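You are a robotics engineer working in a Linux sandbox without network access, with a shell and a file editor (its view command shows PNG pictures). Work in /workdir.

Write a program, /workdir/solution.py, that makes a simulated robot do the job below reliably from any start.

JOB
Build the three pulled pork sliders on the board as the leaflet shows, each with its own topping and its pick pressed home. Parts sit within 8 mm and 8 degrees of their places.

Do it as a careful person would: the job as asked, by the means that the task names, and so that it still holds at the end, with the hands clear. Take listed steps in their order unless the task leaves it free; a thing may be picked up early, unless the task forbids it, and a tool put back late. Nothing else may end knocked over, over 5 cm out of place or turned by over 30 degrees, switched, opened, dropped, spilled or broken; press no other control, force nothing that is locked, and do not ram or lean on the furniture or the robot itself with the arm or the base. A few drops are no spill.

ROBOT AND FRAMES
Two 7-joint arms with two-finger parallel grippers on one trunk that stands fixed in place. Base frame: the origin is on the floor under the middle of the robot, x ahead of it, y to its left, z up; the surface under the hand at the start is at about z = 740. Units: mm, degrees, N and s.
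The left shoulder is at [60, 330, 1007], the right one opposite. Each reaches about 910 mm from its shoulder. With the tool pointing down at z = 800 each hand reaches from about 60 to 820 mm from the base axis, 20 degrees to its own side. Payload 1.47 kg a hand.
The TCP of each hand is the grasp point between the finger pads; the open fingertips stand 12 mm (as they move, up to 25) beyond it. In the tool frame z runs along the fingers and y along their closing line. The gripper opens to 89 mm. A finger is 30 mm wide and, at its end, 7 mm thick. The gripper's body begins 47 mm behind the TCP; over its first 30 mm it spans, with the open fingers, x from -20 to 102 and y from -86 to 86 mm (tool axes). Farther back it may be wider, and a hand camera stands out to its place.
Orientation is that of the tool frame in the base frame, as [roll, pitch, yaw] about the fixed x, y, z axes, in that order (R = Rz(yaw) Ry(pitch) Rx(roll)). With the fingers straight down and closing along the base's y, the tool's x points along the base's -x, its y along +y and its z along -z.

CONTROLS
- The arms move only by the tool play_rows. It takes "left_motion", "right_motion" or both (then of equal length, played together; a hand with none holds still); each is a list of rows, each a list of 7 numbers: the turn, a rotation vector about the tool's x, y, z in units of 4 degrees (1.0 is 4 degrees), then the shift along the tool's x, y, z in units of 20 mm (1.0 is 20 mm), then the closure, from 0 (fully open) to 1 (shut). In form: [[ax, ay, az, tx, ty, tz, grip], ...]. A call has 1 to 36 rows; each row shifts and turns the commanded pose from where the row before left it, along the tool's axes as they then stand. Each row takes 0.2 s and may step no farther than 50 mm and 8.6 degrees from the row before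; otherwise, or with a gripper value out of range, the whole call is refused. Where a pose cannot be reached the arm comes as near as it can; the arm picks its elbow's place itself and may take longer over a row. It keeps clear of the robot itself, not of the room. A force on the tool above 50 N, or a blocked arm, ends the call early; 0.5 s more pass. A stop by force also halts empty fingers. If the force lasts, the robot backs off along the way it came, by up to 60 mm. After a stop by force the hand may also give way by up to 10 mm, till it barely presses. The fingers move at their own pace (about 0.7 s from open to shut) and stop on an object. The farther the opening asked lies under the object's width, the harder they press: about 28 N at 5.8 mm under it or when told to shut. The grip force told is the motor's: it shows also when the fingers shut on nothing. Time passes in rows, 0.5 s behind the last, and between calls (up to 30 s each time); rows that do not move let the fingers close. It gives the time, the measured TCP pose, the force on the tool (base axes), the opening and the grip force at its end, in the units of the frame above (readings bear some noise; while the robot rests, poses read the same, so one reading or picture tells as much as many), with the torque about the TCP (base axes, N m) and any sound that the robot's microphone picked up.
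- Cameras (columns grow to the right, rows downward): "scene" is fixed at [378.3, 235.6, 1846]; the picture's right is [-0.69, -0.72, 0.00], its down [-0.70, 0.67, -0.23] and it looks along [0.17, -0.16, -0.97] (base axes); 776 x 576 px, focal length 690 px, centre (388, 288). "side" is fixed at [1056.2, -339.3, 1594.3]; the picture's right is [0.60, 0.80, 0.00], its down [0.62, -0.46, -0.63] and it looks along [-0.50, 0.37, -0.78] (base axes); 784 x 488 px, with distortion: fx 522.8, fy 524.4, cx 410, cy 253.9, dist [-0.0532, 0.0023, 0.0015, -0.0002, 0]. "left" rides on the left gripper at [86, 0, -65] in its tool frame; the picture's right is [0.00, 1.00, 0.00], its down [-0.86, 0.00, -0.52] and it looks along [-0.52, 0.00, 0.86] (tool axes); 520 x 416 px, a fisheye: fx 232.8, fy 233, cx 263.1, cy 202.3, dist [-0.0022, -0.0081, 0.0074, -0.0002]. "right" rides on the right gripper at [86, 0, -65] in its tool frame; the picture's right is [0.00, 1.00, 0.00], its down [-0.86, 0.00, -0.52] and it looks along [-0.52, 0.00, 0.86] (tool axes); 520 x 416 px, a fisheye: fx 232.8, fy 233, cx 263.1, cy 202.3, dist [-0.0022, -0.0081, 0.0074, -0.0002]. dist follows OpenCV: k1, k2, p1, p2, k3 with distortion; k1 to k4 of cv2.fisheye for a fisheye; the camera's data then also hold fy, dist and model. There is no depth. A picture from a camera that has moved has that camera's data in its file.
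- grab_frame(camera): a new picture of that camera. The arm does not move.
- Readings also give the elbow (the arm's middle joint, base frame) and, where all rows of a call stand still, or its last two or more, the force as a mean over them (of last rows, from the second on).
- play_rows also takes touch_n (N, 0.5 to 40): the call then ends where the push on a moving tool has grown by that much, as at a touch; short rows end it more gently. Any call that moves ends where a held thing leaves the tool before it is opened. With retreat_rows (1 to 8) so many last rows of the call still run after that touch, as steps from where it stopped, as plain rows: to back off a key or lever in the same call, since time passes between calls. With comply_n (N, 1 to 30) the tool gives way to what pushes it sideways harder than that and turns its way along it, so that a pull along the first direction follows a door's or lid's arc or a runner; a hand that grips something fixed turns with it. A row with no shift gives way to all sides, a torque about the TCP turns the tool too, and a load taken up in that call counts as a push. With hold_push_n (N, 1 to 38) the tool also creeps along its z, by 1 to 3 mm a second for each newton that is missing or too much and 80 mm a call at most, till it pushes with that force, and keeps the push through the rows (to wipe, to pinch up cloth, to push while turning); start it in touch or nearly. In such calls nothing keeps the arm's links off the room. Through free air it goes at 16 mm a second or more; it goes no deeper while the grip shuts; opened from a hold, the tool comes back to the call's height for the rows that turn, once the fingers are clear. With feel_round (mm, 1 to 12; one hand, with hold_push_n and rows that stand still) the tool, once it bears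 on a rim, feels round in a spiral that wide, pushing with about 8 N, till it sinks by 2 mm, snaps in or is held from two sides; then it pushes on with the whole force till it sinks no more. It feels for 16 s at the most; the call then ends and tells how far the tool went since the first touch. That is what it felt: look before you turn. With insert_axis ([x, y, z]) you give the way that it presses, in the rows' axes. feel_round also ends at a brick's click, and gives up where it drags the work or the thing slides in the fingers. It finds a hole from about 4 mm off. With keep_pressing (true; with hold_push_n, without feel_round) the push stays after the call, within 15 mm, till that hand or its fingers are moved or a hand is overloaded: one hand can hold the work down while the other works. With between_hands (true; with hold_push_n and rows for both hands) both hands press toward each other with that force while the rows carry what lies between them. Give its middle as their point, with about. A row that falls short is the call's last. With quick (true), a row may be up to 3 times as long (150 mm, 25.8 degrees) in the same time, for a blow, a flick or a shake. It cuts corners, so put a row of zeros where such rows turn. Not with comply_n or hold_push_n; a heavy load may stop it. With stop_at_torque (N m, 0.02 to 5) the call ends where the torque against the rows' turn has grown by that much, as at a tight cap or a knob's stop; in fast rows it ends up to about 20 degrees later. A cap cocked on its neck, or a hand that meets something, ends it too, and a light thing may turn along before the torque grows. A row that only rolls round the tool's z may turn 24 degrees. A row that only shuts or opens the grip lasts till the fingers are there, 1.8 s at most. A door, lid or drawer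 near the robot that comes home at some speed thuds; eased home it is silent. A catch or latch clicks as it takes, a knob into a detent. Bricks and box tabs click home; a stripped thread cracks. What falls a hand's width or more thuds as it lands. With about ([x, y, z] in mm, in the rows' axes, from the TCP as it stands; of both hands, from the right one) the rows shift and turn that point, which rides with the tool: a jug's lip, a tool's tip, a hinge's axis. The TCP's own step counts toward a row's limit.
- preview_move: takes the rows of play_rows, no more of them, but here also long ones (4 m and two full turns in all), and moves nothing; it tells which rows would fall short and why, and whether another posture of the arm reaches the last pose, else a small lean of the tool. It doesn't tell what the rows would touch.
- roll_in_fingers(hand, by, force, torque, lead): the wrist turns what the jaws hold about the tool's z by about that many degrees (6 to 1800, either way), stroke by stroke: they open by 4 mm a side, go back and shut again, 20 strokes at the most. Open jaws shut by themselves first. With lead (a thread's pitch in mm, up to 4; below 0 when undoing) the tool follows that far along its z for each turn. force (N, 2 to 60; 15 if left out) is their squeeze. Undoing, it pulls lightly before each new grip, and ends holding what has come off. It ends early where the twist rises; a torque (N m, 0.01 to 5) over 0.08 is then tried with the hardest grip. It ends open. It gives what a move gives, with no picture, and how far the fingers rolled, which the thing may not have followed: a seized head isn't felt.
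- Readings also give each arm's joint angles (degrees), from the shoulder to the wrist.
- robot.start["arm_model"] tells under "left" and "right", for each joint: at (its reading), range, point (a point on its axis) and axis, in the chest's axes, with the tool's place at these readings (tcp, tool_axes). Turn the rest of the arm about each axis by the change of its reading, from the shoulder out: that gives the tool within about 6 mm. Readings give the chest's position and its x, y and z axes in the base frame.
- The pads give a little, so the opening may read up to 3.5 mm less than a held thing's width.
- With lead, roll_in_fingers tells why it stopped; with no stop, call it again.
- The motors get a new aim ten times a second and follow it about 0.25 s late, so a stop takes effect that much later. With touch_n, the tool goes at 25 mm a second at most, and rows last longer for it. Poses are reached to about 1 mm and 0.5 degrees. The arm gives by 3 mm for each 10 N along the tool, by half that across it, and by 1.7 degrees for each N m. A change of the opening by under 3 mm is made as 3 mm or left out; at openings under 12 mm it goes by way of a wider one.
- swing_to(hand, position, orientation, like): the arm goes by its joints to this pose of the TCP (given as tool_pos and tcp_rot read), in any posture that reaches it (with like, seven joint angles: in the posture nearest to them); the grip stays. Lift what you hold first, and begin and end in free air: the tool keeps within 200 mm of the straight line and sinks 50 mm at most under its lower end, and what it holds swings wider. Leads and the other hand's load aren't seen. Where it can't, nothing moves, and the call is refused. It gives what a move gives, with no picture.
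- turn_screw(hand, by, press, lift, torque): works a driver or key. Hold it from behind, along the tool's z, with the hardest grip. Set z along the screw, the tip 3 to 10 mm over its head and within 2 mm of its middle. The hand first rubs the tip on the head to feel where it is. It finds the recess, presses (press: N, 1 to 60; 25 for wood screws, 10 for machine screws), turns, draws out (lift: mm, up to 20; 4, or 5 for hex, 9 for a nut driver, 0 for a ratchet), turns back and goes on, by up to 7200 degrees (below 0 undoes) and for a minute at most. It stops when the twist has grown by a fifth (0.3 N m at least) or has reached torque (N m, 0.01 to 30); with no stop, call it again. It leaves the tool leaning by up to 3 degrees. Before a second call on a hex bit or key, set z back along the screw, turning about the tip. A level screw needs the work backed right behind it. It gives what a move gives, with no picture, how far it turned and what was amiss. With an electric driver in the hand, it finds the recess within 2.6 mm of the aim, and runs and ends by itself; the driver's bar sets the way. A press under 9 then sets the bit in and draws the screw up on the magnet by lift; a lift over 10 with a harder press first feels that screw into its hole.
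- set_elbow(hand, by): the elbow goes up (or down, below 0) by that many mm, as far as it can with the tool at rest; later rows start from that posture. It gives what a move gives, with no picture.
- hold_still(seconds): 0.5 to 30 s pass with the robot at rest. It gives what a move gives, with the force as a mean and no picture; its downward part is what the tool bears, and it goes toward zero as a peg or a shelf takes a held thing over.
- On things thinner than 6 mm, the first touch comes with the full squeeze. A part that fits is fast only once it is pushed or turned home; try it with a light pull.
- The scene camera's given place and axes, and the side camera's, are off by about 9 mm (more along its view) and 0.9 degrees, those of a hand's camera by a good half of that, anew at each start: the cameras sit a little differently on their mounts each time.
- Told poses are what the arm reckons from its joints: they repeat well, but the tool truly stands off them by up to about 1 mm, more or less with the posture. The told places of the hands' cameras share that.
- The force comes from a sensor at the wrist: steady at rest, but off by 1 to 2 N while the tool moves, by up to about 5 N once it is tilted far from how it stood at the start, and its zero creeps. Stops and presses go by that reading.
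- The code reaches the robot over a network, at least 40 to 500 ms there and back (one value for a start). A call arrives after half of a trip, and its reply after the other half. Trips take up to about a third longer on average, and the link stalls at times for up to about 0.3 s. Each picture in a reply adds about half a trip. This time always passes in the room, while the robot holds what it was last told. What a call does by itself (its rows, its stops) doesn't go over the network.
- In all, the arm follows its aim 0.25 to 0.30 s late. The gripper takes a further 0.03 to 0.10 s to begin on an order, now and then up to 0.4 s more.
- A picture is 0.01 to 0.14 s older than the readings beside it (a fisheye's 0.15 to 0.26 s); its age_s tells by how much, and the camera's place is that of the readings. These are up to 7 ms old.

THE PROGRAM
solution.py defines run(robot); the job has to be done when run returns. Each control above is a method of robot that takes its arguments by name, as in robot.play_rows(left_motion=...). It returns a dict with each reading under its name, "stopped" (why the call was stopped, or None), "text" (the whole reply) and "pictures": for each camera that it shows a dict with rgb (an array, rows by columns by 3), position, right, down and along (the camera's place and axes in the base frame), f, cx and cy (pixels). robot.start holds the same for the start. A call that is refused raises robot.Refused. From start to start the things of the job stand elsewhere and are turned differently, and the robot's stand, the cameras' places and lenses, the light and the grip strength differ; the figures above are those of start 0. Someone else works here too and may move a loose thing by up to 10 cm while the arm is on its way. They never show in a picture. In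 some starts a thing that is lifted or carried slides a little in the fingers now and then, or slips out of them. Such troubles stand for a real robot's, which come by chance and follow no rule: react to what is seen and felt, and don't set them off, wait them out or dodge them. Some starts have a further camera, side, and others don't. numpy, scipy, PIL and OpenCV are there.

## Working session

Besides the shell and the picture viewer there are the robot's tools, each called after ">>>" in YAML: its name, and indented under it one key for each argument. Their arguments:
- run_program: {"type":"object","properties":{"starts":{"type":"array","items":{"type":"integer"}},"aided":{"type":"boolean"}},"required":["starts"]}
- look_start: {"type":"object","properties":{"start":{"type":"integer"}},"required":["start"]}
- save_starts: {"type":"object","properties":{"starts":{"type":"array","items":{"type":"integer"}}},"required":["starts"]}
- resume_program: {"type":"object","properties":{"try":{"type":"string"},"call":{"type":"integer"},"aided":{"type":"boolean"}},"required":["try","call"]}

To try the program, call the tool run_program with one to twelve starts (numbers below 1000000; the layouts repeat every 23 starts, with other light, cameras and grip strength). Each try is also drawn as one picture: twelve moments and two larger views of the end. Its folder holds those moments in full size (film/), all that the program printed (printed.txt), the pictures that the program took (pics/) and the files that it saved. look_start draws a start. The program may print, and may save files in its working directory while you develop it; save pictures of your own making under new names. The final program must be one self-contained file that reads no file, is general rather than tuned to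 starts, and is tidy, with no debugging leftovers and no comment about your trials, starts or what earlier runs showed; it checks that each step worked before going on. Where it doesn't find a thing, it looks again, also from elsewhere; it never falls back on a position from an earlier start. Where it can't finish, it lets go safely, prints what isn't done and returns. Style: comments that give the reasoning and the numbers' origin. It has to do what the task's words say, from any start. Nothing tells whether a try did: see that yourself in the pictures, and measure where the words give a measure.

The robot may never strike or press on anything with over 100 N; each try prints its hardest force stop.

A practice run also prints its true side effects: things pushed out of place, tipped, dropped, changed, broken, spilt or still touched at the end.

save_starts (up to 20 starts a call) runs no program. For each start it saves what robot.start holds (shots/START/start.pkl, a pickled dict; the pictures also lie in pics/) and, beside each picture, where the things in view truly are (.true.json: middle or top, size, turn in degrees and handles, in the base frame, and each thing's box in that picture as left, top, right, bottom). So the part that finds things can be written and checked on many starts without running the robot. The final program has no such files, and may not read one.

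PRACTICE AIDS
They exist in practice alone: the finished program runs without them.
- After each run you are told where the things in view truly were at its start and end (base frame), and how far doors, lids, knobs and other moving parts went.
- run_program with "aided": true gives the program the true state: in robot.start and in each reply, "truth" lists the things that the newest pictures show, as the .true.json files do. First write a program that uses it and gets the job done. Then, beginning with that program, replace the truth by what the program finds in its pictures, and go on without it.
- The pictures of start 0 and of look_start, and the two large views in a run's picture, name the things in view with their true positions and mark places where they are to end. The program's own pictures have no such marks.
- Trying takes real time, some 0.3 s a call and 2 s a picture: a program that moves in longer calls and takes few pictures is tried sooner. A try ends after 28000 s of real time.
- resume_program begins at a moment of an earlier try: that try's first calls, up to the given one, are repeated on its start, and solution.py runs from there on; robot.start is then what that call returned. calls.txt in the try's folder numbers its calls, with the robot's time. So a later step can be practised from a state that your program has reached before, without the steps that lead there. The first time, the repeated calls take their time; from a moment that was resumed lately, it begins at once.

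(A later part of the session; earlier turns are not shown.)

```bash
cd /workdir && sed -n 1,460p solution.py
```

```text
"""Builds the three pulled pork sliders on the board, layer by layer as the leaflet shows.

The fixed scene camera only tells roughly where things are. All fine work goes by the hand cameras, which are first
calibrated on the rings printed on the board. Each part is then sighted from two heights, gripped lightly, measured
again in the fingers beside its stack, set down by touch and checked from above. A step that fails raises Trouble:
the hands let go, the part is searched for, laid face up again if it has tumbled, and the step is done anew.

Lengths are in mm, angles in degrees and forces in N, in the base frame. A part's "foot" is the middle of its
underside. A "heading" is the direction, about the base's z, toward which the fingers lean.
"""

from collections import namedtuple
from itertools import chain

import cv2
import numpy as np
from scipy.ndimage import binary_erosion, maximum_filter1d
from scipy.optimize import least_squares
from scipy.spatial.transform import Rotation

# ---------------------------------------------------------------- the things

# Heights: the table's is given; the others add the measured sizes of the things that stand on it.
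TABLE_Z = 740.0
DISH_Z, RIM_Z = 744.0, 753.0  # floor and rim of the three dishes
BOARD_Z = 758.0
HOLDER_Z, PICK_REST_Z = 768.0, 747.0  # top of the picks' holder, and the point of a pick that stands in it
LEVELS = (DISH_Z, 764.0, 785.0, 805.0)  # heights to search at, from a dish up to a topped stack, about 20 apart
WORK_AREA = (280, 880, -640, 700)  # x from, x to, y from, y to: as much of the table as the arms reach

BOARD_HALF = np.array([145.0, 58.0])  # the board measures 290 by 116
RING_RADIUS, RING_PITCH = 33.3, 88.0  # the three rings printed along its middle

# A hue is (log red/green, log green/blue) less the table's, which cancels the light and the camera's colour cast.
# A third number tells how much more log red than the table the thing has in full light, and so when it clips.
# All are measured in the hand cameras' pictures.
TABLE_HUE, WOOD_HUE = (0.0, 0.0, 0.0), (0.44, 0.56, 0.85)

# squeeze: the opening that holds the part with about 4 N, or with 2 N for the springy buns and pickle, on which the
# force swings as the fingers close. It lies under the width, as the pads and the food give.
# hue, back: of the upper and the lower face. grain: the scatter of log brightness over the upper face.
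# outline: (radius, height) of the rings that can make up the part's silhouette; of a pick, those of its head.
Part = namedtuple("Part", "name radius height squeeze hue back grain outline")
DOME = ((28.3, 2), (28.3, 8), (26, 15), (19, 22), (8, 26.5))
HEAD = ((4.8, 46), (5.9, 49), (5.9, 56), (4.3, 60))
BOTTOM = Part("bun bottom", 29, 16, 51.5, (0.37, 0.55, 1.0), (0.60, 0.94, 0.9), 0.0, ((27.0, 2), (27.6, 16)))
PORK = Part("pulled pork", 27, 18, 50.7, (0.51, 0.42, 0.6), (0.50, 0.38, 0.6), 0.12, ((26.7, 0), (26.7, 16)))
COLESLAW = Part("coleslaw", 25, 10, 45.7, (0.23, 0.43, 1.0), (0.23, 0.45, 1.0), 0.044, ((24.3, 0), (24.3, 10)))
PICKLE = Part("pickle", 24, 10, 42.5, (0.21, 0.86, 0.85), (-0.02, 1.30, 0.2), 0.038, ((22.5, 0), (22.5, 10)))
ONION = Part("onion", 25, 10, 46.0, (0.36, 0.08, 1.05), (1.10, -0.50, 0.6), 0.076, ((24.3, 0), (24.3, 10)))
TOP = Part("bun top", 29, 27, 51.5, (0.58, 0.86, 0.9), (0.58, 0.92, 0.9), 0.044, DOME)
YELLOW = Part("yellow pick", 7, 60, 0, (0.39, 1.42, 1.0), None, 0, HEAD)
GREEN = Part("green pick", 7, 60, 0, (-0.36, 0.73, -0.1), None, 0, HEAD)
PURPLE = Part("purple pick", 7, 60, 0, (0.60, -0.48, 0.25), None, 0, HEAD)

# The leaflet's steps, each from the left slider to the right one.
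LAYERS = [(BOTTOM,) * 3, (PORK,) * 3, (COLESLAW, PICKLE, ONION), (TOP,) * 3]
PICKS = (YELLOW, GREEN, PURPLE)
PARTS = (BOTTOM, PORK, COLESLAW, PICKLE, ONION, TOP) + PICKS

PICK_DEPTH = 21.0  # how far under the bun's crown the point of a pick sits when it is home
ALLOWED = 4.5  # of the job's 8 mm; the rest is left for the error of measuring
DENT_FORCE = 7.0  # soft food keeps a dent from here on

# ---------------------------------------------------------------- the robot

CAMERA_IN_TOOL = np.array([86.0, 0.0, -65.0])
FULL_GAP = 89.0
TILT = 30.0  # at this lean of the tool its camera looks straight down, and the arm reaches farther
TRAVEL_Z = 915.0  # a finished slider is 868 high, and the fingertips stand up to 25 beyond the TCP
HIGH_Z = 980.0  # for swings, which may sink by 50, and for wide views
STILL = [0] * 6
UP = np.array([0.0, 0.0, 1.0])


class Trouble(Exception):
    """A step went wrong in a way that a fresh attempt may mend."""


def unit(degrees):
    """Level unit vectors in these directions."""
    angle = np.radians(degrees)
    return np.stack([np.cos(angle), np.sin(angle), np.zeros_like(angle)], -1)


def apart(a, b):
    """Distance by the first two coordinates, as seen from above."""
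    return np.linalg.norm(np.asarray(a)[..., :2] - np.asarray(b)[..., :2], axis=-1)


def at_height(point, z):
    return np.array([point[0], point[1], z])


def normalised(vectors):
    return vectors / (np.linalg.norm(vectors, axis=-1, keepdims=True) + 1e-9)


def square(centre, half):
    return centre[0] - half, centre[0] + half + 0.01, centre[1] - half, centre[1] + half + 0.01


def grid(area, z, step):
    """Points that cover an area at the height z, with x along the rows."""
    x, y = np.meshgrid(np.arange(area[0], area[1], step), np.arange(area[2], area[3], step), indexing="ij")
    return np.dstack([x, y, np.full(x.shape, z)])


SPOKES = unit(np.arange(0, 360, 7.5))


# ---------------------------------------------------------------- pictures

TO_RGB = np.array([[3, 3, 3], [2, -1, -1], [1, 1, -2]]) / 3  # from a colour back to its log red, green and blue


class View:
    """A picture that is read at points of the room. Its colours are (log brightness, hue), less the table's."""

    def __init__(self, picture, mount=np.zeros(6)):
        self.picture = picture
        self.set_mount(mount)
        rgb = cv2.GaussianBlur(picture["rgb"].astype(np.float32), (0, 0), 0.6)
        red, green, blue = np.log(rgb + 6).transpose(2, 0, 1)  # the 6 keeps the grain small in the dark
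        colour = np.dstack([(red + green + blue) / 3, red - green, green - blue])
        lit = colour[::4, ::4][rgb[::4, ::4].mean(2) > 24]  # without the black fingers and the fisheye's border
        # The blue table is the coldest thing in view: begin with the coldest eighth and home in on its cluster.
        warmth = lit[:, 1] + lit[:, 2]
        table = np.median(lit[warmth <= np.percentile(warmth, 12)], 0)
        for _ in range(4):
            table = np.median(lit[np.linalg.norm(lit[:, 1:] - table[1:], axis=1) < 0.08], 0)
        self.colour = colour - table
        self.ceiling = np.log(255 + 6) - table @ TO_RGB

    def set_mount(self, mount):
        """Corrects the camera's told pose by a shift and a turn in its own axes."""
        told = np.array([self.picture[key] for key in ("right", "down", "along")], float)
        self.position = np.array(self.picture["position"], float) + mount[:3] @ told
        self.axes = Rotation.from_rotvec(mount[3:], degrees=True).as_matrix() @ told

    def project(self, points):
        lens = self.picture
        x, y, z = np.moveaxis((points - self.position) @ self.axes.T, -1, 0)
        if lens.get("model") == "fisheye":
            off_axis = np.hypot(x, y) + 1e-9
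            angle = np.arctan2(off_axis, z)
            scale = angle * np.polyval([*lens["dist"][3::-1], 1], angle ** 2) / off_axis
        else:
            scale = 1 / np.maximum(z, 1e-3)
        return np.stack([lens["cx"] + lens["f"] * x * scale,
                         lens["cy"] + lens.get("fy", lens["f"]) * y * scale], -1)

    def sample(self, points):
        """The colours at these points; NaN outside the picture."""
        pixels = self.project(points).astype(np.float32)
        colour = cv2.remap(self.colour, pixels.reshape(-1, pixels.shape[-2], 2), None,
                           cv2.INTER_LINEAR, borderValue=(np.nan,) * 3)
        return colour.reshape(*pixels.shape[:-1], 3)

    def across(self, points, normals, offsets):
        """Colour profiles across an edge. Each is the mean of four lines side by side, against the grain."""
        lines = points[:, None] + offsets[:, None] * normals[:, None]
        side = np.cross(normals, UP)[:, None]
        return np.mean([self.sample(lines + k * side) for k in (-1.2, -0.4, 0.4, 1.2)], 0)

    def onto(self, points, z):
        """Slides points along their lines of sight to the height z."""
        ray = points - self.position
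        return self.position + ray * ((z - self.position[2]) / ray[..., 2])[..., None]

    def likeness(self, colour, hue, spread=(0.08, 0.13)):
        """1 for the very hue, falling off as a bell. Green/blue scatters more than red/green.

        A bright camera clips a light thing, so what a colour lacks of blue, green or red for the hue does not count
        where it would lie over the ceiling, as far as such a thing can get there.
        """
        lack = np.subtract(hue[:2], colour[..., 1:])
        red, green, blue = np.moveaxis(colour @ TO_RGB - self.ceiling, -1, 0)
        hidden = np.maximum(hue[2] - np.cumsum([0, *hue[:2]]) - self.ceiling, 0)
        lack[..., 1] += np.clip(blue - lack[..., 1], 0, hidden[2])
        lack += np.multiply.outer(np.clip(green + lack[..., 1], 0, hidden[1]), [1, -1])
        lack[..., 0] -= np.clip(red + lack[..., 0], 0, hidden[0])
        return np.nan_to_num(np.exp(-0.5 * ((lack / spread) ** 2).sum(-1)))

    def shows(self, points, hue, spread=(0.08, 0.13)):
        return self.likeness(self.sample(points), hue, spread)

    def covered(self, points):
        """Where anything but the bare table is seen."""
        return self.shows(points, TABLE_HUE, (0.12, 0.18)) < 0.3


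def peak(score, offsets):
    """Each row's peak: its offset, refined by a parabola, and its height, which is 0 where there is no true peak."""
    score = np.nan_to_num(score, nan=-9)
    i = score[:, 1:-1].argmax(1) + 1
    before, top, after = (score[np.arange(len(i)), i + k] for k in (-1, 0, 1))
    real = (top >= np.maximum(before, after)) & (np.minimum(before, after) > -9)
    shift = 0.5 * (before - after) / np.minimum(before - 2 * top + after, -1e-9)
    return offsets[i] + np.clip(shift, -1, 1) * (offsets[1] - offsets[0]), np.where(real, top, 0)


# ---------------------------------------------------------------- seeing the board, whose pose is (x, y, yaw)

def ring_centres(board):
    return at_height(board, BOARD_Z) + np.outer([-1, 0, 1], unit(board[2])) * RING_PITCH


def spot_board(view):
    """The rough pose of a board-sized patch of wood with none in a margin of 20 round it, or None."""
    points = grid(WORK_AREA, BOARD_Z, 5)
    wood = view.shows(points, WOOD_HUE, (0.12, 0.2)).astype(np.float32)
    offsets = grid(square((0, 0), 170), 0, 5)
    best, board = 0.35, None  # a full view scores near 1, so this lets an arm hide half of the board
    for yaw in range(0, 180, 4):
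        beyond = (np.abs(offsets @ unit(np.array([yaw, yaw + 90])).T) - BOARD_HALF).max(-1)
        inner, outer = beyond < 0, (beyond > 0) & (beyond < 20)
        kernel = (inner / inner.sum() - outer / outer.sum()).astype(np.float32)
        score = cv2.filter2D(wood, -1, kernel, borderType=cv2.BORDER_CONSTANT)
        if score.max() > best:
            best = score.max()
            board = np.array([*points[np.unravel_index(score.argmax(), score.shape)][:2], yaw], float)
    return board


def fit_board(view, known):
    """Refines a pose by the board's four edges, which stay in view when the rings are built over; or gives None."""
    board, scale = known, 1.0  # the scale takes up an error in the camera's distance
    for reach in (20, 8, 4):
        points, normals = [], []
        for turn, (out, length) in zip(range(0, 360, 90), [BOARD_HALF, BOARD_HALF[::-1]] * 2):
            normal, along = unit(board[2] + turn), unit(board[2] + turn + 90)
            edge = at_height(board, BOARD_Z) + scale * out * normal
            if (view.position - edge) @ normal > 0:
                edge[2] = TABLE_Z  # this side faces the camera, so the wood ends down at the table
            points += [edge + s * along for s in np.linspace(16 - length, length - 16, 24)]  # corners are round
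            normals += [normal] * 24
        points, normals = np.array(points), np.array(normals)
        offsets = np.arange(-reach - 3, reach + 3.1, 0.5)
        colour = view.across(points, normals, offsets)
        # From wood to table the warmth drops by 1. An edge counts only with wood 3 inside and table 3 outside.
        warmth = colour[..., 1] + colour[..., 2]
        at, drop = peak(warmth[:, 3:-9] - warmth[:, 9:-3], offsets[6:-6])
        index = np.rint((at - offsets[0]) / 0.5).astype(int)
        inside, outside = (colour[np.arange(len(at)), index + k] for k in (-6, 6))
        keep = ((drop > 0.3) & (view.likeness(outside, TABLE_HUE, (0.15, 0.2)) > 0.4)
                & (view.likeness(inside, WOOD_HUE, (0.15, 0.2)) > 0.4))
        # The unknowns are x, y, yaw and scale (in per cent); weak priors hold those that no edge shows.
        arms = points - at_height(board, 0)
        design = np.c_[normals[:, :2], np.radians(np.cross(arms, normals)[:, 2]), (arms * normals).sum(1) / 100]
        fit = least_squares(lambda d: np.r_[(design @ d - at)[keep], d * [0.02, 0.02, 0.02, 0.2]],
                            np.zeros(4), loss="soft_l1" if reach > 8 else "cauchy", f_scale=reach / 6)
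        board, scale = board + fit.x[:3], scale + fit.x[3] / 100
    ends, sides = (keep & (np.abs(design @ fit.x - at) < 1.5)).reshape(2, 2, 24).sum((0, 2))
    if min(ends, sides) >= 12 and abs(scale - 1) < 0.25:  # half an edge of either kind fixes the pose
        return board
    # With both ends hidden, the long sides can still confirm that the board has stayed where it was.
    unmoved = sides >= 16 and apart(ring_centres(board), ring_centres(known)).max() < 4
    return known if unmoved else None


def calibrate(views, boards):
    """The error of a hand camera's mount and the board's pose that make the rings agree in all views."""
    normals = np.tile(SPOKES, (3, 1))
    ring = np.repeat(np.arange(3), len(SPOKES))
    prior = np.array([0.4, 0.4, 0.4, 4, 4, 4])  # the mount is told to about 5 mm and half a degree
    solution = np.r_[np.zeros(6), boards[-1]]
    for reach in (12, 5):
        offsets = np.arange(-reach, reach + 0.1, 0.5)
        sightings = []
        for view, board in zip(views, boards):
            # A ring is a line that is darker than the wood 2 to either side of it.
            points = ring_centres(board)[ring] + RING_RADIUS * normals
            light = view.across(points, normals, offsets)[..., 0]
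            at, depth = peak(np.minimum(light[:, :-8], light[:, 8:]) - light[:, 4:-4], offsets[4:-4])
            rays = (points + at[:, None] * normals - view.position) @ view.axes.T
            on_wood = (depth > 0.05) & (view.shows(points - 6 * normals, WOOD_HUE, (0.15, 0.2)) > 0.4)
            sightings.append((view, rays[on_wood], ring[on_wood]))

        def misses(unknown):
            out = []
            for view, rays, which in sightings:
                view.set_mount(unknown[:6])
                points = view.onto(view.position + rays @ view.axes, BOARD_Z)
                out.append(apart(points, ring_centres(unknown[6:])[which]) - RING_RADIUS)
            return np.concatenate(out)

        solution = least_squares(lambda u: np.r_[misses(u), u[:6] * prior], solution, loss="soft_l1").x
        miss = np.abs(misses(solution))
        boards = [solution[6:]] * len(views)
    if len(miss) < 60 * len(views) or np.median(miss) > 0.7:  # over a ring in each view, to within a pixel
        raise Trouble("the board's rings do not agree between the pictures")
    return solution[:6], solution[6:]


# ---------------------------------------------------------------- seeing parts that lie flat

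# swell: by how much the radius looks larger than it should. support: the share of the outline that is seen.
Fix = namedtuple("Fix", "foot swell support")


def eye_level(part):
    """The height of the part's widest ring, by which it is located."""
    return max(part.outline)[1]


def slide(view, part, foot, z):
    """The foot that the part has if it is seen in the same direction, but stands at the height z."""
    rim = eye_level(part) * UP
    return view.onto(foot + rim, z + rim[2]) - rim


def silhouette(view, part, foot):
    """The outermost point of the part along each spoke, as this camera sees it."""
    z = foot[2] + part.outline[-1][1]
    circles = np.array([view.onto(foot + height * UP + radius * SPOKES, z) for radius, height in part.outline])
    return circles[(circles * SPOKES).sum(-1).argmax(0), np.arange(len(SPOKES))]


def part_likeness(view, colour, part):
    """Strong hues change more with the light, and a pick's small head blends with what lies behind it."""
    return view.likeness(colour, part.hue, 0.05 + 0.05 * np.abs(part.hue[:2]) * [1, 2] * (2 if part in PICKS else 1))


def could_be(view, colour, part):
    """The colour has to fit this part, and no other part much better. Clipped ones can fit several alike."""
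    scores = {kind: part_likeness(view, colour, kind) for kind in PARTS}
    return scores[part] > max(0.1, 0.6 * max(scores.values()))


def measure(view, part, foot, reach):
    """Fits the part's silhouette to the picture within reach of foot, at that height. Gives a Fix, or None.

    Buns on wood differ little in colour, so the part's own colour is learnt from its core, and an edge is where a
    profile passes from that to whatever lies outside.
    """
    foot = np.array(foot, float)
    band = int(min(5, round(part.radius / 2)))  # samples, 0.5 apart, on either side of an edge
    kernel = np.r_[-np.linspace(0.4, 1.6, band), 0, np.linspace(1.6, 0.4, band)] / band
    design = np.c_[SPOKES[:, :2], np.ones(len(SPOKES))]  # the unknowns are x, y and the swell
    for reach, core_size in ((reach, 0.55), (2, 0.8), (1, 0.85)):
        points = silhouette(view, part, foot)
        middle = points.mean(0)
        core = view.sample(middle + np.linspace(0.25, core_size, 10)[:, None, None] * (points - middle)).reshape(-1, 3)
        core = core[view.likeness(core, part.hue, (0.3, 0.45)) > 0.5]
        if len(core) < 200:  # of 480
            return None
        weight = np.linalg.inv(np.cov(core.T) + np.diag([0.15, 0.025, 0.035]) ** 2)  # shade changes the hue little
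        limit = np.ceil(1.5 * reach) + 3 + band / 2
        offsets = np.arange(-limit, limit + 0.1, 0.5)
        change = view.across(points, SPOKES, offsets) - core.mean(0)
        windows = np.lib.stride_tricks.sliding_window_view(change, 2 * band + 1, axis=1)
        outside = windows[..., band + 2:].mean(-1)
        direction = outside @ weight
        contrast = (direction * outside).sum(-1)
        share = np.einsum("ijk,ijkl->ijl", direction, windows) / (contrast[..., None] + 1e-9)
        edge = np.nan_to_num(np.clip(share, 0, 1) @ kernel * contrast / (contrast + 5))
        offsets = offsets[band:-band]
        # Try every whole shift, so that no neighbouring edge captures the fit; then refine on the edges near the best.
        span = np.arange(-reach, reach + 0.1)
        guesses = np.stack(np.meshgrid(span, span, np.arange(-2, 2.1) * part.radius / 25), -1).reshape(-1, 3)
        index = np.rint((guesses @ design.T - offsets[0]) / 0.5).astype(int)
        best = guesses[edge[np.arange(len(SPOKES)), index].sum(1).argmax()]
        at, strength = peak(np.where(np.abs(offsets - (design @ best)[:, None]) <= 2.6, edge, np.nan), offsets)
        keep = strength > 0.2
        fit = least_squares(lambda d: np.r_[(design @ d - at)[keep], 0.2 * (d - best)], best,
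                            loss="cauchy", f_scale=0.7)
        z = foot[2] + eye_level(part)
        foot[:2] += (view.onto(middle + [*fit.x[:2], 0], z) - view.onto(middle, z))[:2]
    support = (keep & (np.abs(design @ fit.x - at) < 1.5)).mean()
    if support < 0.35 or not could_be(view, np.median(core, 0), part):  # a third of a circle still gives its middle
        return None
    return Fix(foot, fit.x[2], support)


def spot(view, part, area, base):
    """The feet of all parts of this kind that lie face up in the area, at about the height base."""
    step = 2 if part.radius > 10 else 1.5
    radius = max(part.outline)[0]
    points = grid(area, base + eye_level(part), step)
    colour = np.nan_to_num(view.sample(points))
    size = int(radius * 1.1 / step) | 1
    score = part_likeness(view, cv2.blur(colour, (size, size)), part)
    if score.max() < 0.3:
        return []
    # The hue alone would also fit the board and the leaflet, so a round edge of the right size has to go with it.
    colour = cv2.GaussianBlur(colour, (0, 0), 0.8) * np.float32([0.5, 2, 1.5])
    rim = 0
    for spoke in SPOKES[::3]:
        inner, outer = (np.roll(colour, -np.rint(spoke[:2] * r / step).astype(int), (0, 1))
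                        for r in (radius - 3, radius + 3))
        rim = rim + np.minimum(np.linalg.norm(inner - outer, axis=2) / 0.25, 1) / len(SPOKES[::3])
    score = (np.sqrt(score) * rim ** 2).astype(np.float32)
    tops = (score > 0.35) & (score == cv2.dilate(score, np.ones((size | 7, size | 7), np.uint8)))
    found = []
    for point in points[tops][np.argsort(-score[tops])][:8]:
        fix = measure(view, part, at_height(point, base), max(3, part.radius // 5))
        if fix and fix.support > 0.5 and all(apart(fix.foot, other) > part.radius for other in found):
            found.append(fix.foot)
    return found


def triangulate(part, sightings):
    """The foot, with its height, from several (view, foot); and by how much the lines of sight miss it."""
    rays = [(view.position, view.onto(foot + eye_level(part) * UP, view.position[2] - 1) - view.position)
            for view, foot in sightings]
    design = np.vstack([np.c_[np.eye(2), ray[:2]] for _, ray in rays])
    target = np.concatenate([origin[:2] + ray[:2] * origin[2] for origin, ray in rays])
    point = np.linalg.lstsq(design, target, rcond=None)[0]
    return point - eye_level(part) * UP, np.abs(design @ point - target).max()


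def find_hole(view, foot):
    """The hole in a bun top's crown, or None: a spot that is an eighth darker than its surroundings."""
    points = grid(square(foot, 12), foot[2] + TOP.height, 0.25)
    light = np.nan_to_num(view.sample(points)[..., 0])
    dark = cv2.GaussianBlur(light, (0, 0), 16) - cv2.GaussianBlur(light, (0, 0), 4)  # over 4 mm and over 1 mm
    darkest = points[np.unravel_index(dark.argmax(), dark.shape)]
    if dark.max() < 0.12 or apart(darkest, foot) > 7:
        return None
    weight = np.maximum(dark - dark.max() / 2, 0) * (apart(points, darkest) < 4)
    return np.average(points.reshape(-1, 3), 0, weight.ravel())


def face_up(view, part, foot):
    """Tells a flat part's sides apart by their hues, or, where these are alike, by the plainness of the underside."""
    points = grid(square(foot, 30), foot[2] + part.height, 0.5)
    colour, core = np.nan_to_num(view.sample(points)), apart(points, foot) < 0.7 * part.radius
    if apart(part.hue, part.back) > 0.3:
        hue = colour[core].mean(0)[1:]
        return apart(hue, part.hue) < apart(hue, part.back)
    grain = cv2.GaussianBlur(colour[..., 0], (0, 0), 1.2) - cv2.GaussianBlur(colour[..., 0], (0, 0), 4)
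    return grain[core].std() > 0.55 * part.grain


# ---------------------------------------------------------------- seeing parts that have tumbled

def waist(part):
    """The height of the middle of the part's widest band. A tumbled part is given by this centre and its axis."""
    radii, heights = np.transpose(part.outline)
    return heights[radii > radii.max() - 1].mean()


def centre_height(part, lean):
    """How high the middle of a leaning disc stands above its lowest point."""
    return part.radius * np.abs(np.sin(np.radians(lean))) + part.height / 2 * np.abs(np.cos(np.radians(lean)))


def either_side(view, colour, part, slack=1.0):
    """Likeness to either face, or to a blend of both, as the rim and glare give it."""
    return np.max([view.likeness(colour, hue, slack * (0.07 + 0.1 * np.abs(hue[:2])) * [1, 1.5])
                   for hue in np.linspace(part.hue, part.back, 4)], 0)


def farthest(part, axes, directions):
    """From the centre of a part with these axes to its farthest point in these directions."""
    radii, heights = (np.array(part.outline) - [0, waist(part)]).T
    along = (axes * directions).sum(-1, keepdims=True)
    ring = (heights * along + radii * np.sqrt(1.0001 - along ** 2)).argmax(-1)[..., None]
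    return heights[ring] * axes + radii[ring] * normalised(directions - along * axes)
```

```bash
cd /workdir && sed -n 460,900p solution.py
```

```text
    return heights[ring] * axes + radii[ring] * normalised(directions - along * axes)


def rim_score(view, part, poses):
    """How well each (centre, axis) fits, from 0 to 1: the part's hue inside its silhouette, and an edge all along."""
    centres, axes = poses[:, None, :3], poses[:, None, 3:]
    distance = np.linalg.norm(centres - view.position, axis=-1, keepdims=True)
    sight = (centres - view.position) / distance
    first = normalised(np.cross(axes, sight))
    squash = 0.25 + 0.75 * np.abs((axes * sight).sum(-1, keepdims=True))  # spreads the points over a slim ellipse
    outward = normalised(squash * SPOKES[1::2, :1] * first + SPOKES[1::2, 1:2] * np.cross(sight, first))
    arms = farthest(part, axes, normalised(outward - sight * part.radius / distance))
    core, inner, outer = (view.sample(centres + arm) for arm in (0.55 * arms, arms - 2 * outward, arms + 2 * outward))
    edge = np.nan_to_num(np.linalg.norm((inner - outer) * [0.5, 2, 1.5], axis=-1))
    rim = edge / (edge + 0.2) * either_side(view, inner, part, 1.5)
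    return rim.mean(1) * np.sqrt(either_side(view, core, part).mean(1))


def fit_tumbled(views, part, centre):
    """Centre, upward axis and score. The score has many peaks, so poses are drawn ever closer round the best ones."""
    random = np.random.default_rng(0)
    poses = np.array([[*centre, *UP], [*centre, *-UP]])
    for spread in np.geomspace(1, 0.04, 12):
        drawn = random.choice(poses, 1200) + spread * random.normal(size=(1200, 6)) * np.repeat([12, 0.7], 3)
        drawn[:, 3:] = normalised(drawn[:, 3:])
        drawn[:, 2] = np.maximum(drawn[:, 2], TABLE_Z - 2 - farthest(part, drawn[:, 3:], -UP)[:, 2])  # not in the table
        drawn = np.vstack([poses, drawn])
        score = np.mean([rim_score(view, part, drawn) for view in views], 0)
        poses = drawn[np.argsort(-score)[:30]]
    return poses[0, :3], poses[0, 3:] * np.sign(poses[0, 5]), score.max()


def spot_tumbled(view, part, area, taken):
    """The best fit of such a part in the area, however it lies, leaving out those at the centres taken; or None."""
    points = grid(area, BOARD_Z + 4, 3)
    colour = cv2.blur(np.nan_to_num(view.sample(points)), (3, 3))
    score = cv2.GaussianBlur(either_side(view, colour, part), (0, 0), 3)
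    for centre in taken:
        score[apart(view.onto(points, centre[2]), centre) < part.radius] = 0
    tops = (score > 0.3) & (score == cv2.dilate(score, np.ones((15, 15), np.uint8)))
    fits = [fit_tumbled([view], part, point) for point in points[tops][np.argsort(-score[tops])][:8]]
    fits = [fit for fit in fits if all(apart(view.onto(fit[0], centre[2]), centre) > 15 for centre in taken)]
    return max(fits, key=lambda fit: fit[2], default=None)


# ---------------------------------------------------------------- moving

def tool_axes(heading, tilt=TILT):
    """The tool's axes, as columns, with the fingers leaning toward heading and closing level across it."""
    ahead, lean = unit(heading), np.radians(tilt)
    x = np.cos(lean) * ahead + np.sin(lean) * UP
    z = np.sin(lean) * ahead - np.cos(lean) * UP
    return np.column_stack([x, np.cross(z, x), z])


def fingertip(gap):
    """How far beyond the TCP the tips stand. They swing on an arc, from 12 when open to 25 when shut."""
    return np.interp(gap, [0, 18, 49, 58, 71, 89], [25, 25.5, 23.3, 21.9, 18.7, 12.7])


def underside(gap):
    """The points of the leaning gripper that can meet something, in the tool's axes: fingers, body and wrist."""
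    tip = fingertip(gap)
    finger = [(0, tip), (7, tip), (13, tip - 18), (22, -18), (42, -40)]  # (outward from the pad, z); it is 30 wide
    points = [(x, side * (gap / 2 + out), z) for x in (-15, 0, 15) for side in (-1, 1) for out, z in finger]
    points += [(-20, y, -47) for y in np.linspace(-86, 86, 15)]
    points += [(-58, y, z) for y in (-22, -7, 7, 22) for z in (-80, -95, -110, -130)]
    return np.array(points)


def clear_height(position, shape, things):
    """The TCP height that keeps a shape 9 above all things within 20 of it. A thing is (x, y, radius, top)."""
    near = apart((position + shape)[:, None], things) < things[:, 2] + 20
    return (things[:, 3] + 9 - shape[:, None, 2])[near].max(initial=0)


class Hand:
    """One arm with its gripper and camera. It works in its shoulder's polar coordinates, which spares the wrist."""

    def __init__(self, robot, side):
        self.robot, self.side = robot, side
        self.outward = 1 if side == "left" else -1
        self.shoulder = np.array([60.0, 330.0 * self.outward, 0.0])
        self.mount = np.zeros(6)
        self.asked_gap = FULL_GAP
        self.parked = False
        self.load = None
        self.heard = ""
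        self.read(robot.start)

    def read(self, reply):
        self.position = np.array(reply[self.side + "_tool_pos"], float)
        self.axes = Rotation.from_euler("xyz", reply[self.side + "_tcp_rot"], degrees=True).as_matrix()
        self.heading = np.degrees(np.arctan2(self.axes[0, 1], -self.axes[1, 1]))
        self.tilt = np.degrees(np.arctan2(self.axes[:, 2] @ unit(self.heading), -self.axes[2, 2]))
        self.joints = np.array(reply[self.side + "_joint angles"], float)
        self.force = np.array(reply[self.side + "_wrist_force"], float)
        self.gap = reply[self.side + "_finger_gap"]
        self.grip_force = reply[self.side + "_finger_force"]
        self.stopped = reply["stopped"] or ""
        self.heard += str(reply.get("heard") or "")

    def azimuth(self, point):
        return np.degrees(np.arctan2(*(point - self.shoulder)[1::-1]))

    def strain(self, points, limit=770):
        """How far points lie outside the easy reach. The leaning tool gets from 340 to 838 from the shoulder."""
        reach = apart(points, self.shoulder)
        return max(np.max(reach) - limit, 380 - np.min(reach), 0)

    def holds(self):
        """Empty fingers read up to 0.2 N at their asked opening, and more only when they are shut on each other."""
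        return self.grip_force > 0.4 and self.gap > 5

    def play(self, steps, **options):
        rows = [[*map(float, step), 1 - self.asked_gap / FULL_GAP] for step in steps]
        self.parked = False
        for first in range(0, len(rows), 36):
            self.read(self.robot.play_rows(**{self.side + "_motion": rows[first:first + 36]}, **options))
            if self.stopped:
                break

    def route(self, target, heading, tilt=TILT, step=40):
        """Poses, a step apart, on an arc round the shoulder."""
        start, end = ([apart(p, self.shoulder), self.azimuth(p), p[2], h, t]
                      for p, h, t in ((self.position, self.heading, self.tilt), (target, heading, tilt)))
        change = np.subtract(end, start)
        length = np.linalg.norm([change[0], np.radians(change[1]) * max(start[0], end[0]), change[2]])
        count = int(np.ceil(max(length / step, np.hypot(*change[3:]) / 7.5, 1)))
        return [(self.shoulder + reach * unit(azimuth) + z * UP, tool_axes(h, t))
                for reach, azimuth, z, h, t in np.linspace(start, end, count + 1)[1:]]

    def steps(self, poses):
        """Rows through these poses, in units of 4 degrees and 20 mm, and under a row's limit of 8.6 and 50."""
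        position, axes = self.position, self.axes
        for next_position, next_axes in poses:
            turn = Rotation.from_matrix(axes.T @ next_axes).as_rotvec(degrees=True)
            shift = next_position - position
            count = int(max(np.linalg.norm(shift) / 45, np.linalg.norm(turn) / 8)) + 1
            for _ in range(count):
                yield [*turn / count / 4, *axes.T @ shift / count / 20]
                axes = axes @ Rotation.from_rotvec(turn / count, degrees=True).as_matrix()
            position = next_position
        yield STILL  # the arm follows a good row late

    def follow(self, poses, **options):
        """Goes through the poses and tells whether it got to the last, to within 3 mm and 3 degrees."""
        position, axes = poses[-1]
        for _ in range(4):
            self.play(self.steps(poses), **options)
            twist = np.degrees(Rotation.from_matrix(axes.T @ self.axes).magnitude())
            miss = max(np.linalg.norm(self.position - position), twist)
            if not self.stopped and miss < 3:
                return True
            # Go on after a small miss, and after an alarm that the thing has left the tool while it is still held.
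            near_miss = not self.stopped and miss < 15
            if not (near_miss or "left the tool" in self.stopped and self.holds()):
                break
            poses = poses[np.argmin([np.linalg.norm(place - self.position) for place, _ in poses]):]
        return False

    def move(self, target, heading=None, tilt=None, step=40, **options):
        heading = self.heading if heading is None else heading
        tilt = self.tilt if tilt is None else tilt
        return self.follow(self.route(target, heading, tilt, step), **options)

    def rise(self, z):
        for _ in range(3):
            if self.position[2] > z - 3 or self.move(at_height(self.position, z), tilt=TILT):
                return
        if self.position[2] < z - 15 and not self.swing(at_height(self.position, z), self.heading):
            raise Trouble("the %s hand cannot rise" % self.side)

    def posture(self, position, axes):
        """Joint angles for a pose, by the arm's model, with the elbow up and the upper arm hardly rolled."""
        model = self.robot.start["arm_model"][self.side]
        chest = np.array(self.robot.start["chest position"])

        def miss(joints):
            turn, shift = np.eye(3), chest
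            for point, axis, angle in zip(np.array(model["point"]), np.array(model["axis"]), joints - model["at"]):
                joint = Rotation.from_rotvec(axis * angle, degrees=True).as_matrix()
                turn, shift = turn @ joint, shift + turn @ (point - joint @ point)
            twist = Rotation.from_matrix(turn @ np.transpose(model["tool_axes"]) @ axes.T).as_rotvec()
            return np.r_[turn @ model["tcp"] + shift - position, 300 * twist, 0.05 * joints[2]]

        return least_squares(miss, [0, 30, 0, 100, 0, 20, 0], bounds=np.transpose(model["range"])).x

    def swing(self, position, heading, tilt=TILT):
        """Goes by the joints into the plain posture for a pose, and tells whether it got there."""
        axes = tool_axes(heading, tilt)
        self.parked = False
        try:
            self.read(self.robot.swing_to(
                hand=self.side, position=position.tolist(), like=self.posture(position, axes).tolist(),
                orientation=Rotation.from_matrix(axes).as_euler("xyz", degrees=True).tolist()))
        except self.robot.Refused:
            return False
        return np.linalg.norm(self.position - position) < 3

    def travel(self, target, heading, tilt=TILT):
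        """Goes through the free air. Rows can wind up the upper arm's and the forearm's roll; a swing unwinds them."""
        self.rise(TRAVEL_Z)
        if np.abs(self.joints[[2, 4]]).max() < 70 and self.move(target, heading, tilt) and abs(self.joints[2]) < 70:
            return
        self.rise(HIGH_Z)
        if not (self.swing(at_height(target, max(target[2], HIGH_Z)), heading, tilt) and self.move(target)):
            raise Trouble("the %s hand does not get to %s" % (self.side, target.round()))

    def parking_pose(self):
        """High up on the hand's own side, out of the other arm's way and of the scene camera's view of the board."""
        heading = 25 * self.outward
        return self.shoulder + 480 * unit(heading) + HIGH_Z * UP, heading

    def park(self):
        if not self.parked:
            self.travel(*self.parking_pose())
            self.parked = True

    def set_gap(self, gap):
        self.asked_gap = gap
        for _ in range(3):  # a call that ends early may leave the fingers on their way
            self.play([STILL] * 2)
            if not self.stopped:
                break

    def look(self):
        return View(self.robot.grab_frame(camera=self.side)["pictures"][self.side], self.mount)

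    def look_down(self, point, z=TRAVEL_Z, short=0):
        """A picture from over the point, or from short of it, which puts the point farther from the fingers."""
        heading = self.azimuth(point)
        target = point - tool_axes(heading) @ CAMERA_IN_TOOL - short * unit(heading)
        self.travel(at_height(target, z), heading)
        return self.look()


# ---------------------------------------------------------------- the job

# held: the part's foot in the tool's axes. source, heading: where and how it was picked up.
Load = namedtuple("Load", "part held source heading")


def opening(part):
    """7 to spare on either side, which still fits between a part and its dish's rim; 10 for a pick."""
    return 2 * part.radius + (20 if part in PICKS else 14)


def grasp_pose(part, foot, heading, tilt=TILT):
    """Where the TCP goes, by the closed fingers' lowest corner.

    The pads rise ahead of that corner, so it goes a little behind the part's middle: 1.5 over the floor for food, and
    7 under the head for a pick, which leaves more of the stem free than goes into the bun.
    """
    behind = 4 if part in PICKS else (45 - tilt) / 5
    corner = foot + (39 if part in PICKS else 1.5) * UP - behind * unit(heading)
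    return corner - tool_axes(heading, tilt) @ [-15, 0, fingertip(max(part.squeeze, 14))]


class Job:
    def __init__(self, robot):
        self.robot = robot
        self.hands = [Hand(robot, "left"), Hand(robot, "right")]
        self.board = None
        self.stacks = [[], [], []]  # the parts built into each slider, from the left
        self.loose = []  # (part, foot) of the unused parts, as last seen
        self.strays = {}  # part: where it was dropped or left askew
        self.blocked = []  # (foot, heading) of grasps that failed

    # -- sharing the table between the arms

    def clear_for(self, hand):
        for other in self.hands:
            if other is not hand:
                other.park()

    def take_hand(self, *points):
        """The hand that reaches all the points best. Only one arm works at a time, so the other is parked."""
        hand = min(self.hands, key=lambda hand: (hand.strain(np.array(points)), apart(points[0], hand.shoulder)))
        self.clear_for(hand)
        return hand

    def surveys(self):
        """Wide views for a search: the scene camera's, then the hands' from the middle of the table outward."""
        self.clear_for(None)
        yield View(self.robot.grab_frame(camera="scene")["pictures"]["scene"])
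        for x, y in ((540, 0), (560, -260), (560, 300), (700, 0), (660, -450), (660, 500),
                     (420, 80), (480, -520), (480, 560)):
            point = np.array([x, y, TABLE_Z])
            yield self.take_hand(point).look_down(point, HIGH_Z + 10)

    # -- the board and what is built on it

    def site(self, index, layers=None):
        """Where the foot of a slider's next layer belongs, or that of the layer with this number."""
        level = BOARD_Z + sum(part.height for part in self.stacks[index][:layers] if part not in PICKS)
        return at_height(ring_centres(self.board)[index], level)

    def track_board(self, view):
        """Follows the board, which may have been moved. Its ends are alike, so the yaw nearest the last one is kept."""
        board = fit_board(view, self.board)
        if board is None:
            board = spot_board(view)
            board = None if board is None else fit_board(view, board)
        if board is None:
            raise Trouble("the board is not seen")
        board[2] = self.board[2] + (board[2] - self.board[2] + 90) % 180 - 90
        self.board = board

    def find_board(self):
        for view in self.surveys():
            board = spot_board(view)
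            if board is None:
                continue
            self.board = board - [0, 0, 180]  # the yaw points to the robot's right, so slider 0 is the left one
            if not self.loose:
                self.note(view, PARTS, WORK_AREA)
            try:
                for hand in self.hands[::-1]:  # the left hand last, as it stays on for the buns
                    self.calibrate_hand(hand)
                return
            except Trouble as trouble:
                print("Looking again: %s." % trouble)
        raise Trouble("the board is not found")

    def calibrate_hand(self, hand):
        """Only views at different headings and tilts tell an error of the mount from one of the board's pose."""
        self.clear_for(hand)
        hand.mount = np.zeros(6)
        self.track_board(hand.look_down(at_height(self.board, BOARD_Z), 960, 20))
        views, boards = [], []
        for ring, turn, tilt, distance in ((0, 0, TILT, 200), (2, 0, TILT, 200), (1, 0, 50, 230),
                                           (1, -40, TILT, 250), (1, 40, TILT, 250)):
            point = ring_centres(self.board)[ring]
            heading = hand.azimuth(point) + turn
            camera = point - distance * tool_axes(heading, tilt - TILT)[:, 2] - 20 * unit(heading)
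            target = camera - tool_axes(heading, tilt) @ CAMERA_IN_TOOL
            if (hand.swing if turn else hand.move)(target, heading, tilt):
                view = hand.look()
                board = fit_board(view, self.board)
                if board is not None:
                    views.append(view)
                    boards.append(board)
        if len(views) < 4:
            raise Trouble("there are too few views of the board")
        hand.mount, self.board = calibrate(views, boards)
        hand.rise(HIGH_Z)
        hand.swing(at_height(hand.position, HIGH_Z), hand.azimuth(hand.position))

    def look_at_site(self, hand, index):
        """A view from straight over a slider; from higher up if the board is not found in it."""
        for z in (TRAVEL_Z, TRAVEL_Z, HIGH_Z + 10, HIGH_Z + 10):
            aim = self.site(index)
            view = hand.look_down(aim, z, 10)
            try:
                self.track_board(view)
            except Trouble:
                continue
            if apart(aim, self.site(index)) < 25:
                return view
        raise Trouble("the board is not seen")

    def see_layer(self, view, index, layer, reach):
        part = self.stacks[index][layer]
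        if part in PICKS:
            bun = self.see_layer(view, index, layer - 1, reach)
            return bun and measure(view, part, bun.foot + (TOP.height - PICK_DEPTH) * UP, 4)
        return measure(view, part, self.site(index, layer), reach)

    def inspect(self, hand, index):
        """Checks a slider from above. Parts that are missing or askew are struck off, to be fetched again."""
        view = self.look_at_site(hand, index)
        stack = self.stacks[index]
        sound = len(stack)
        for layer in reversed(range(len(stack))):
            fix = self.see_layer(view, index, layer, 10)
            if fix:
                askew = apart(fix.foot, self.site(index)) > ALLOWED and stack[layer] not in PICKS
                sound = layer if askew else layer + 1
                break
        else:
            if view.shows(self.site(index, 0) + 15 * SPOKES, WOOD_HUE, (0.12, 0.2)).mean() > 0.4:
                sound = 0  # the ring is bare
        if sound < len(stack):
            astray = stack[sound:]
            self.strays.update((part, self.site(index)) for part in astray)
            del stack[sound:]
            raise Trouble("the %s of slider %d is not in its place" % (astray[0].name, index + 1))

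    # -- keeping track of the loose parts

    def note(self, view, parts, area, levels=(DISH_Z,)):
        """Remembers the parts that lie in view, but not those in line with a slider that already has their kind."""
        for part in parts:
            built = [self.site(index) for index in range(3) if part in self.stacks[index]]
            for level in levels:
                for foot in spot(view, part, area, level + (PICK_REST_Z - DISH_Z) * (part in PICKS)):
                    seen_at = foot + eye_level(part) * UP
                    if all(apart(view.onto(seen_at, z), site) > 25 for site in built
                           for z in (BOARD_Z + BOTTOM.height, site[2], site[2] + 35)):
                        self.forget(part, foot)
                        self.loose.append((part, foot))

    def forget(self, part, foot):
        """Two parts of a kind lie over 50 apart, so anything nearer is the same one, seen by another camera."""
        self.loose = [(kind, other) for kind, other in self.loose if kind is not part or apart(other, foot) > 40]

    def take_nearest(self, part, point, within=np.inf):
        feet = [foot for kind, foot in self.loose if kind is part and apart(foot, point) < within]
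        if not feet:
            return None
        foot = min(feet, key=lambda foot: apart(foot, point))
        self.forget(part, foot)
        return foot

    def candidates(self, part, near):
        """Places to look for a part: a stray one first, so that none is left lying; then those seen; then a search."""
        if part in self.strays:
            guess = self.strays[part] if part in PICKS else self.recover(part)
            del self.strays[part]
            if guess is not None:
                yield guess
        views = self.surveys()
        for _ in range(12):
            while (foot := self.take_nearest(part, near)) is None:
                view = next(views, None)
                if view is None:
                    return
                self.note(view, [part], WORK_AREA, LEVELS[1::-1])
            yield foot

    def ground(self, view, part, foot):
        """The height at which a part would rest here: on a slider, the board, the holder, the table or a dish."""
        for index in range(3):
            if apart(foot, self.site(index)) < BOTTOM.radius:
                return self.site(index)[2] - PICK_DEPTH * (part in PICKS)
        on_board = np.abs(unit(self.board[2] + np.array([0, 90])) @ (foot - at_height(self.board, 0))) < BOARD_HALF
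        if on_board.all():
            return BOARD_Z
        if part in PICKS:
            return PICK_REST_Z
```

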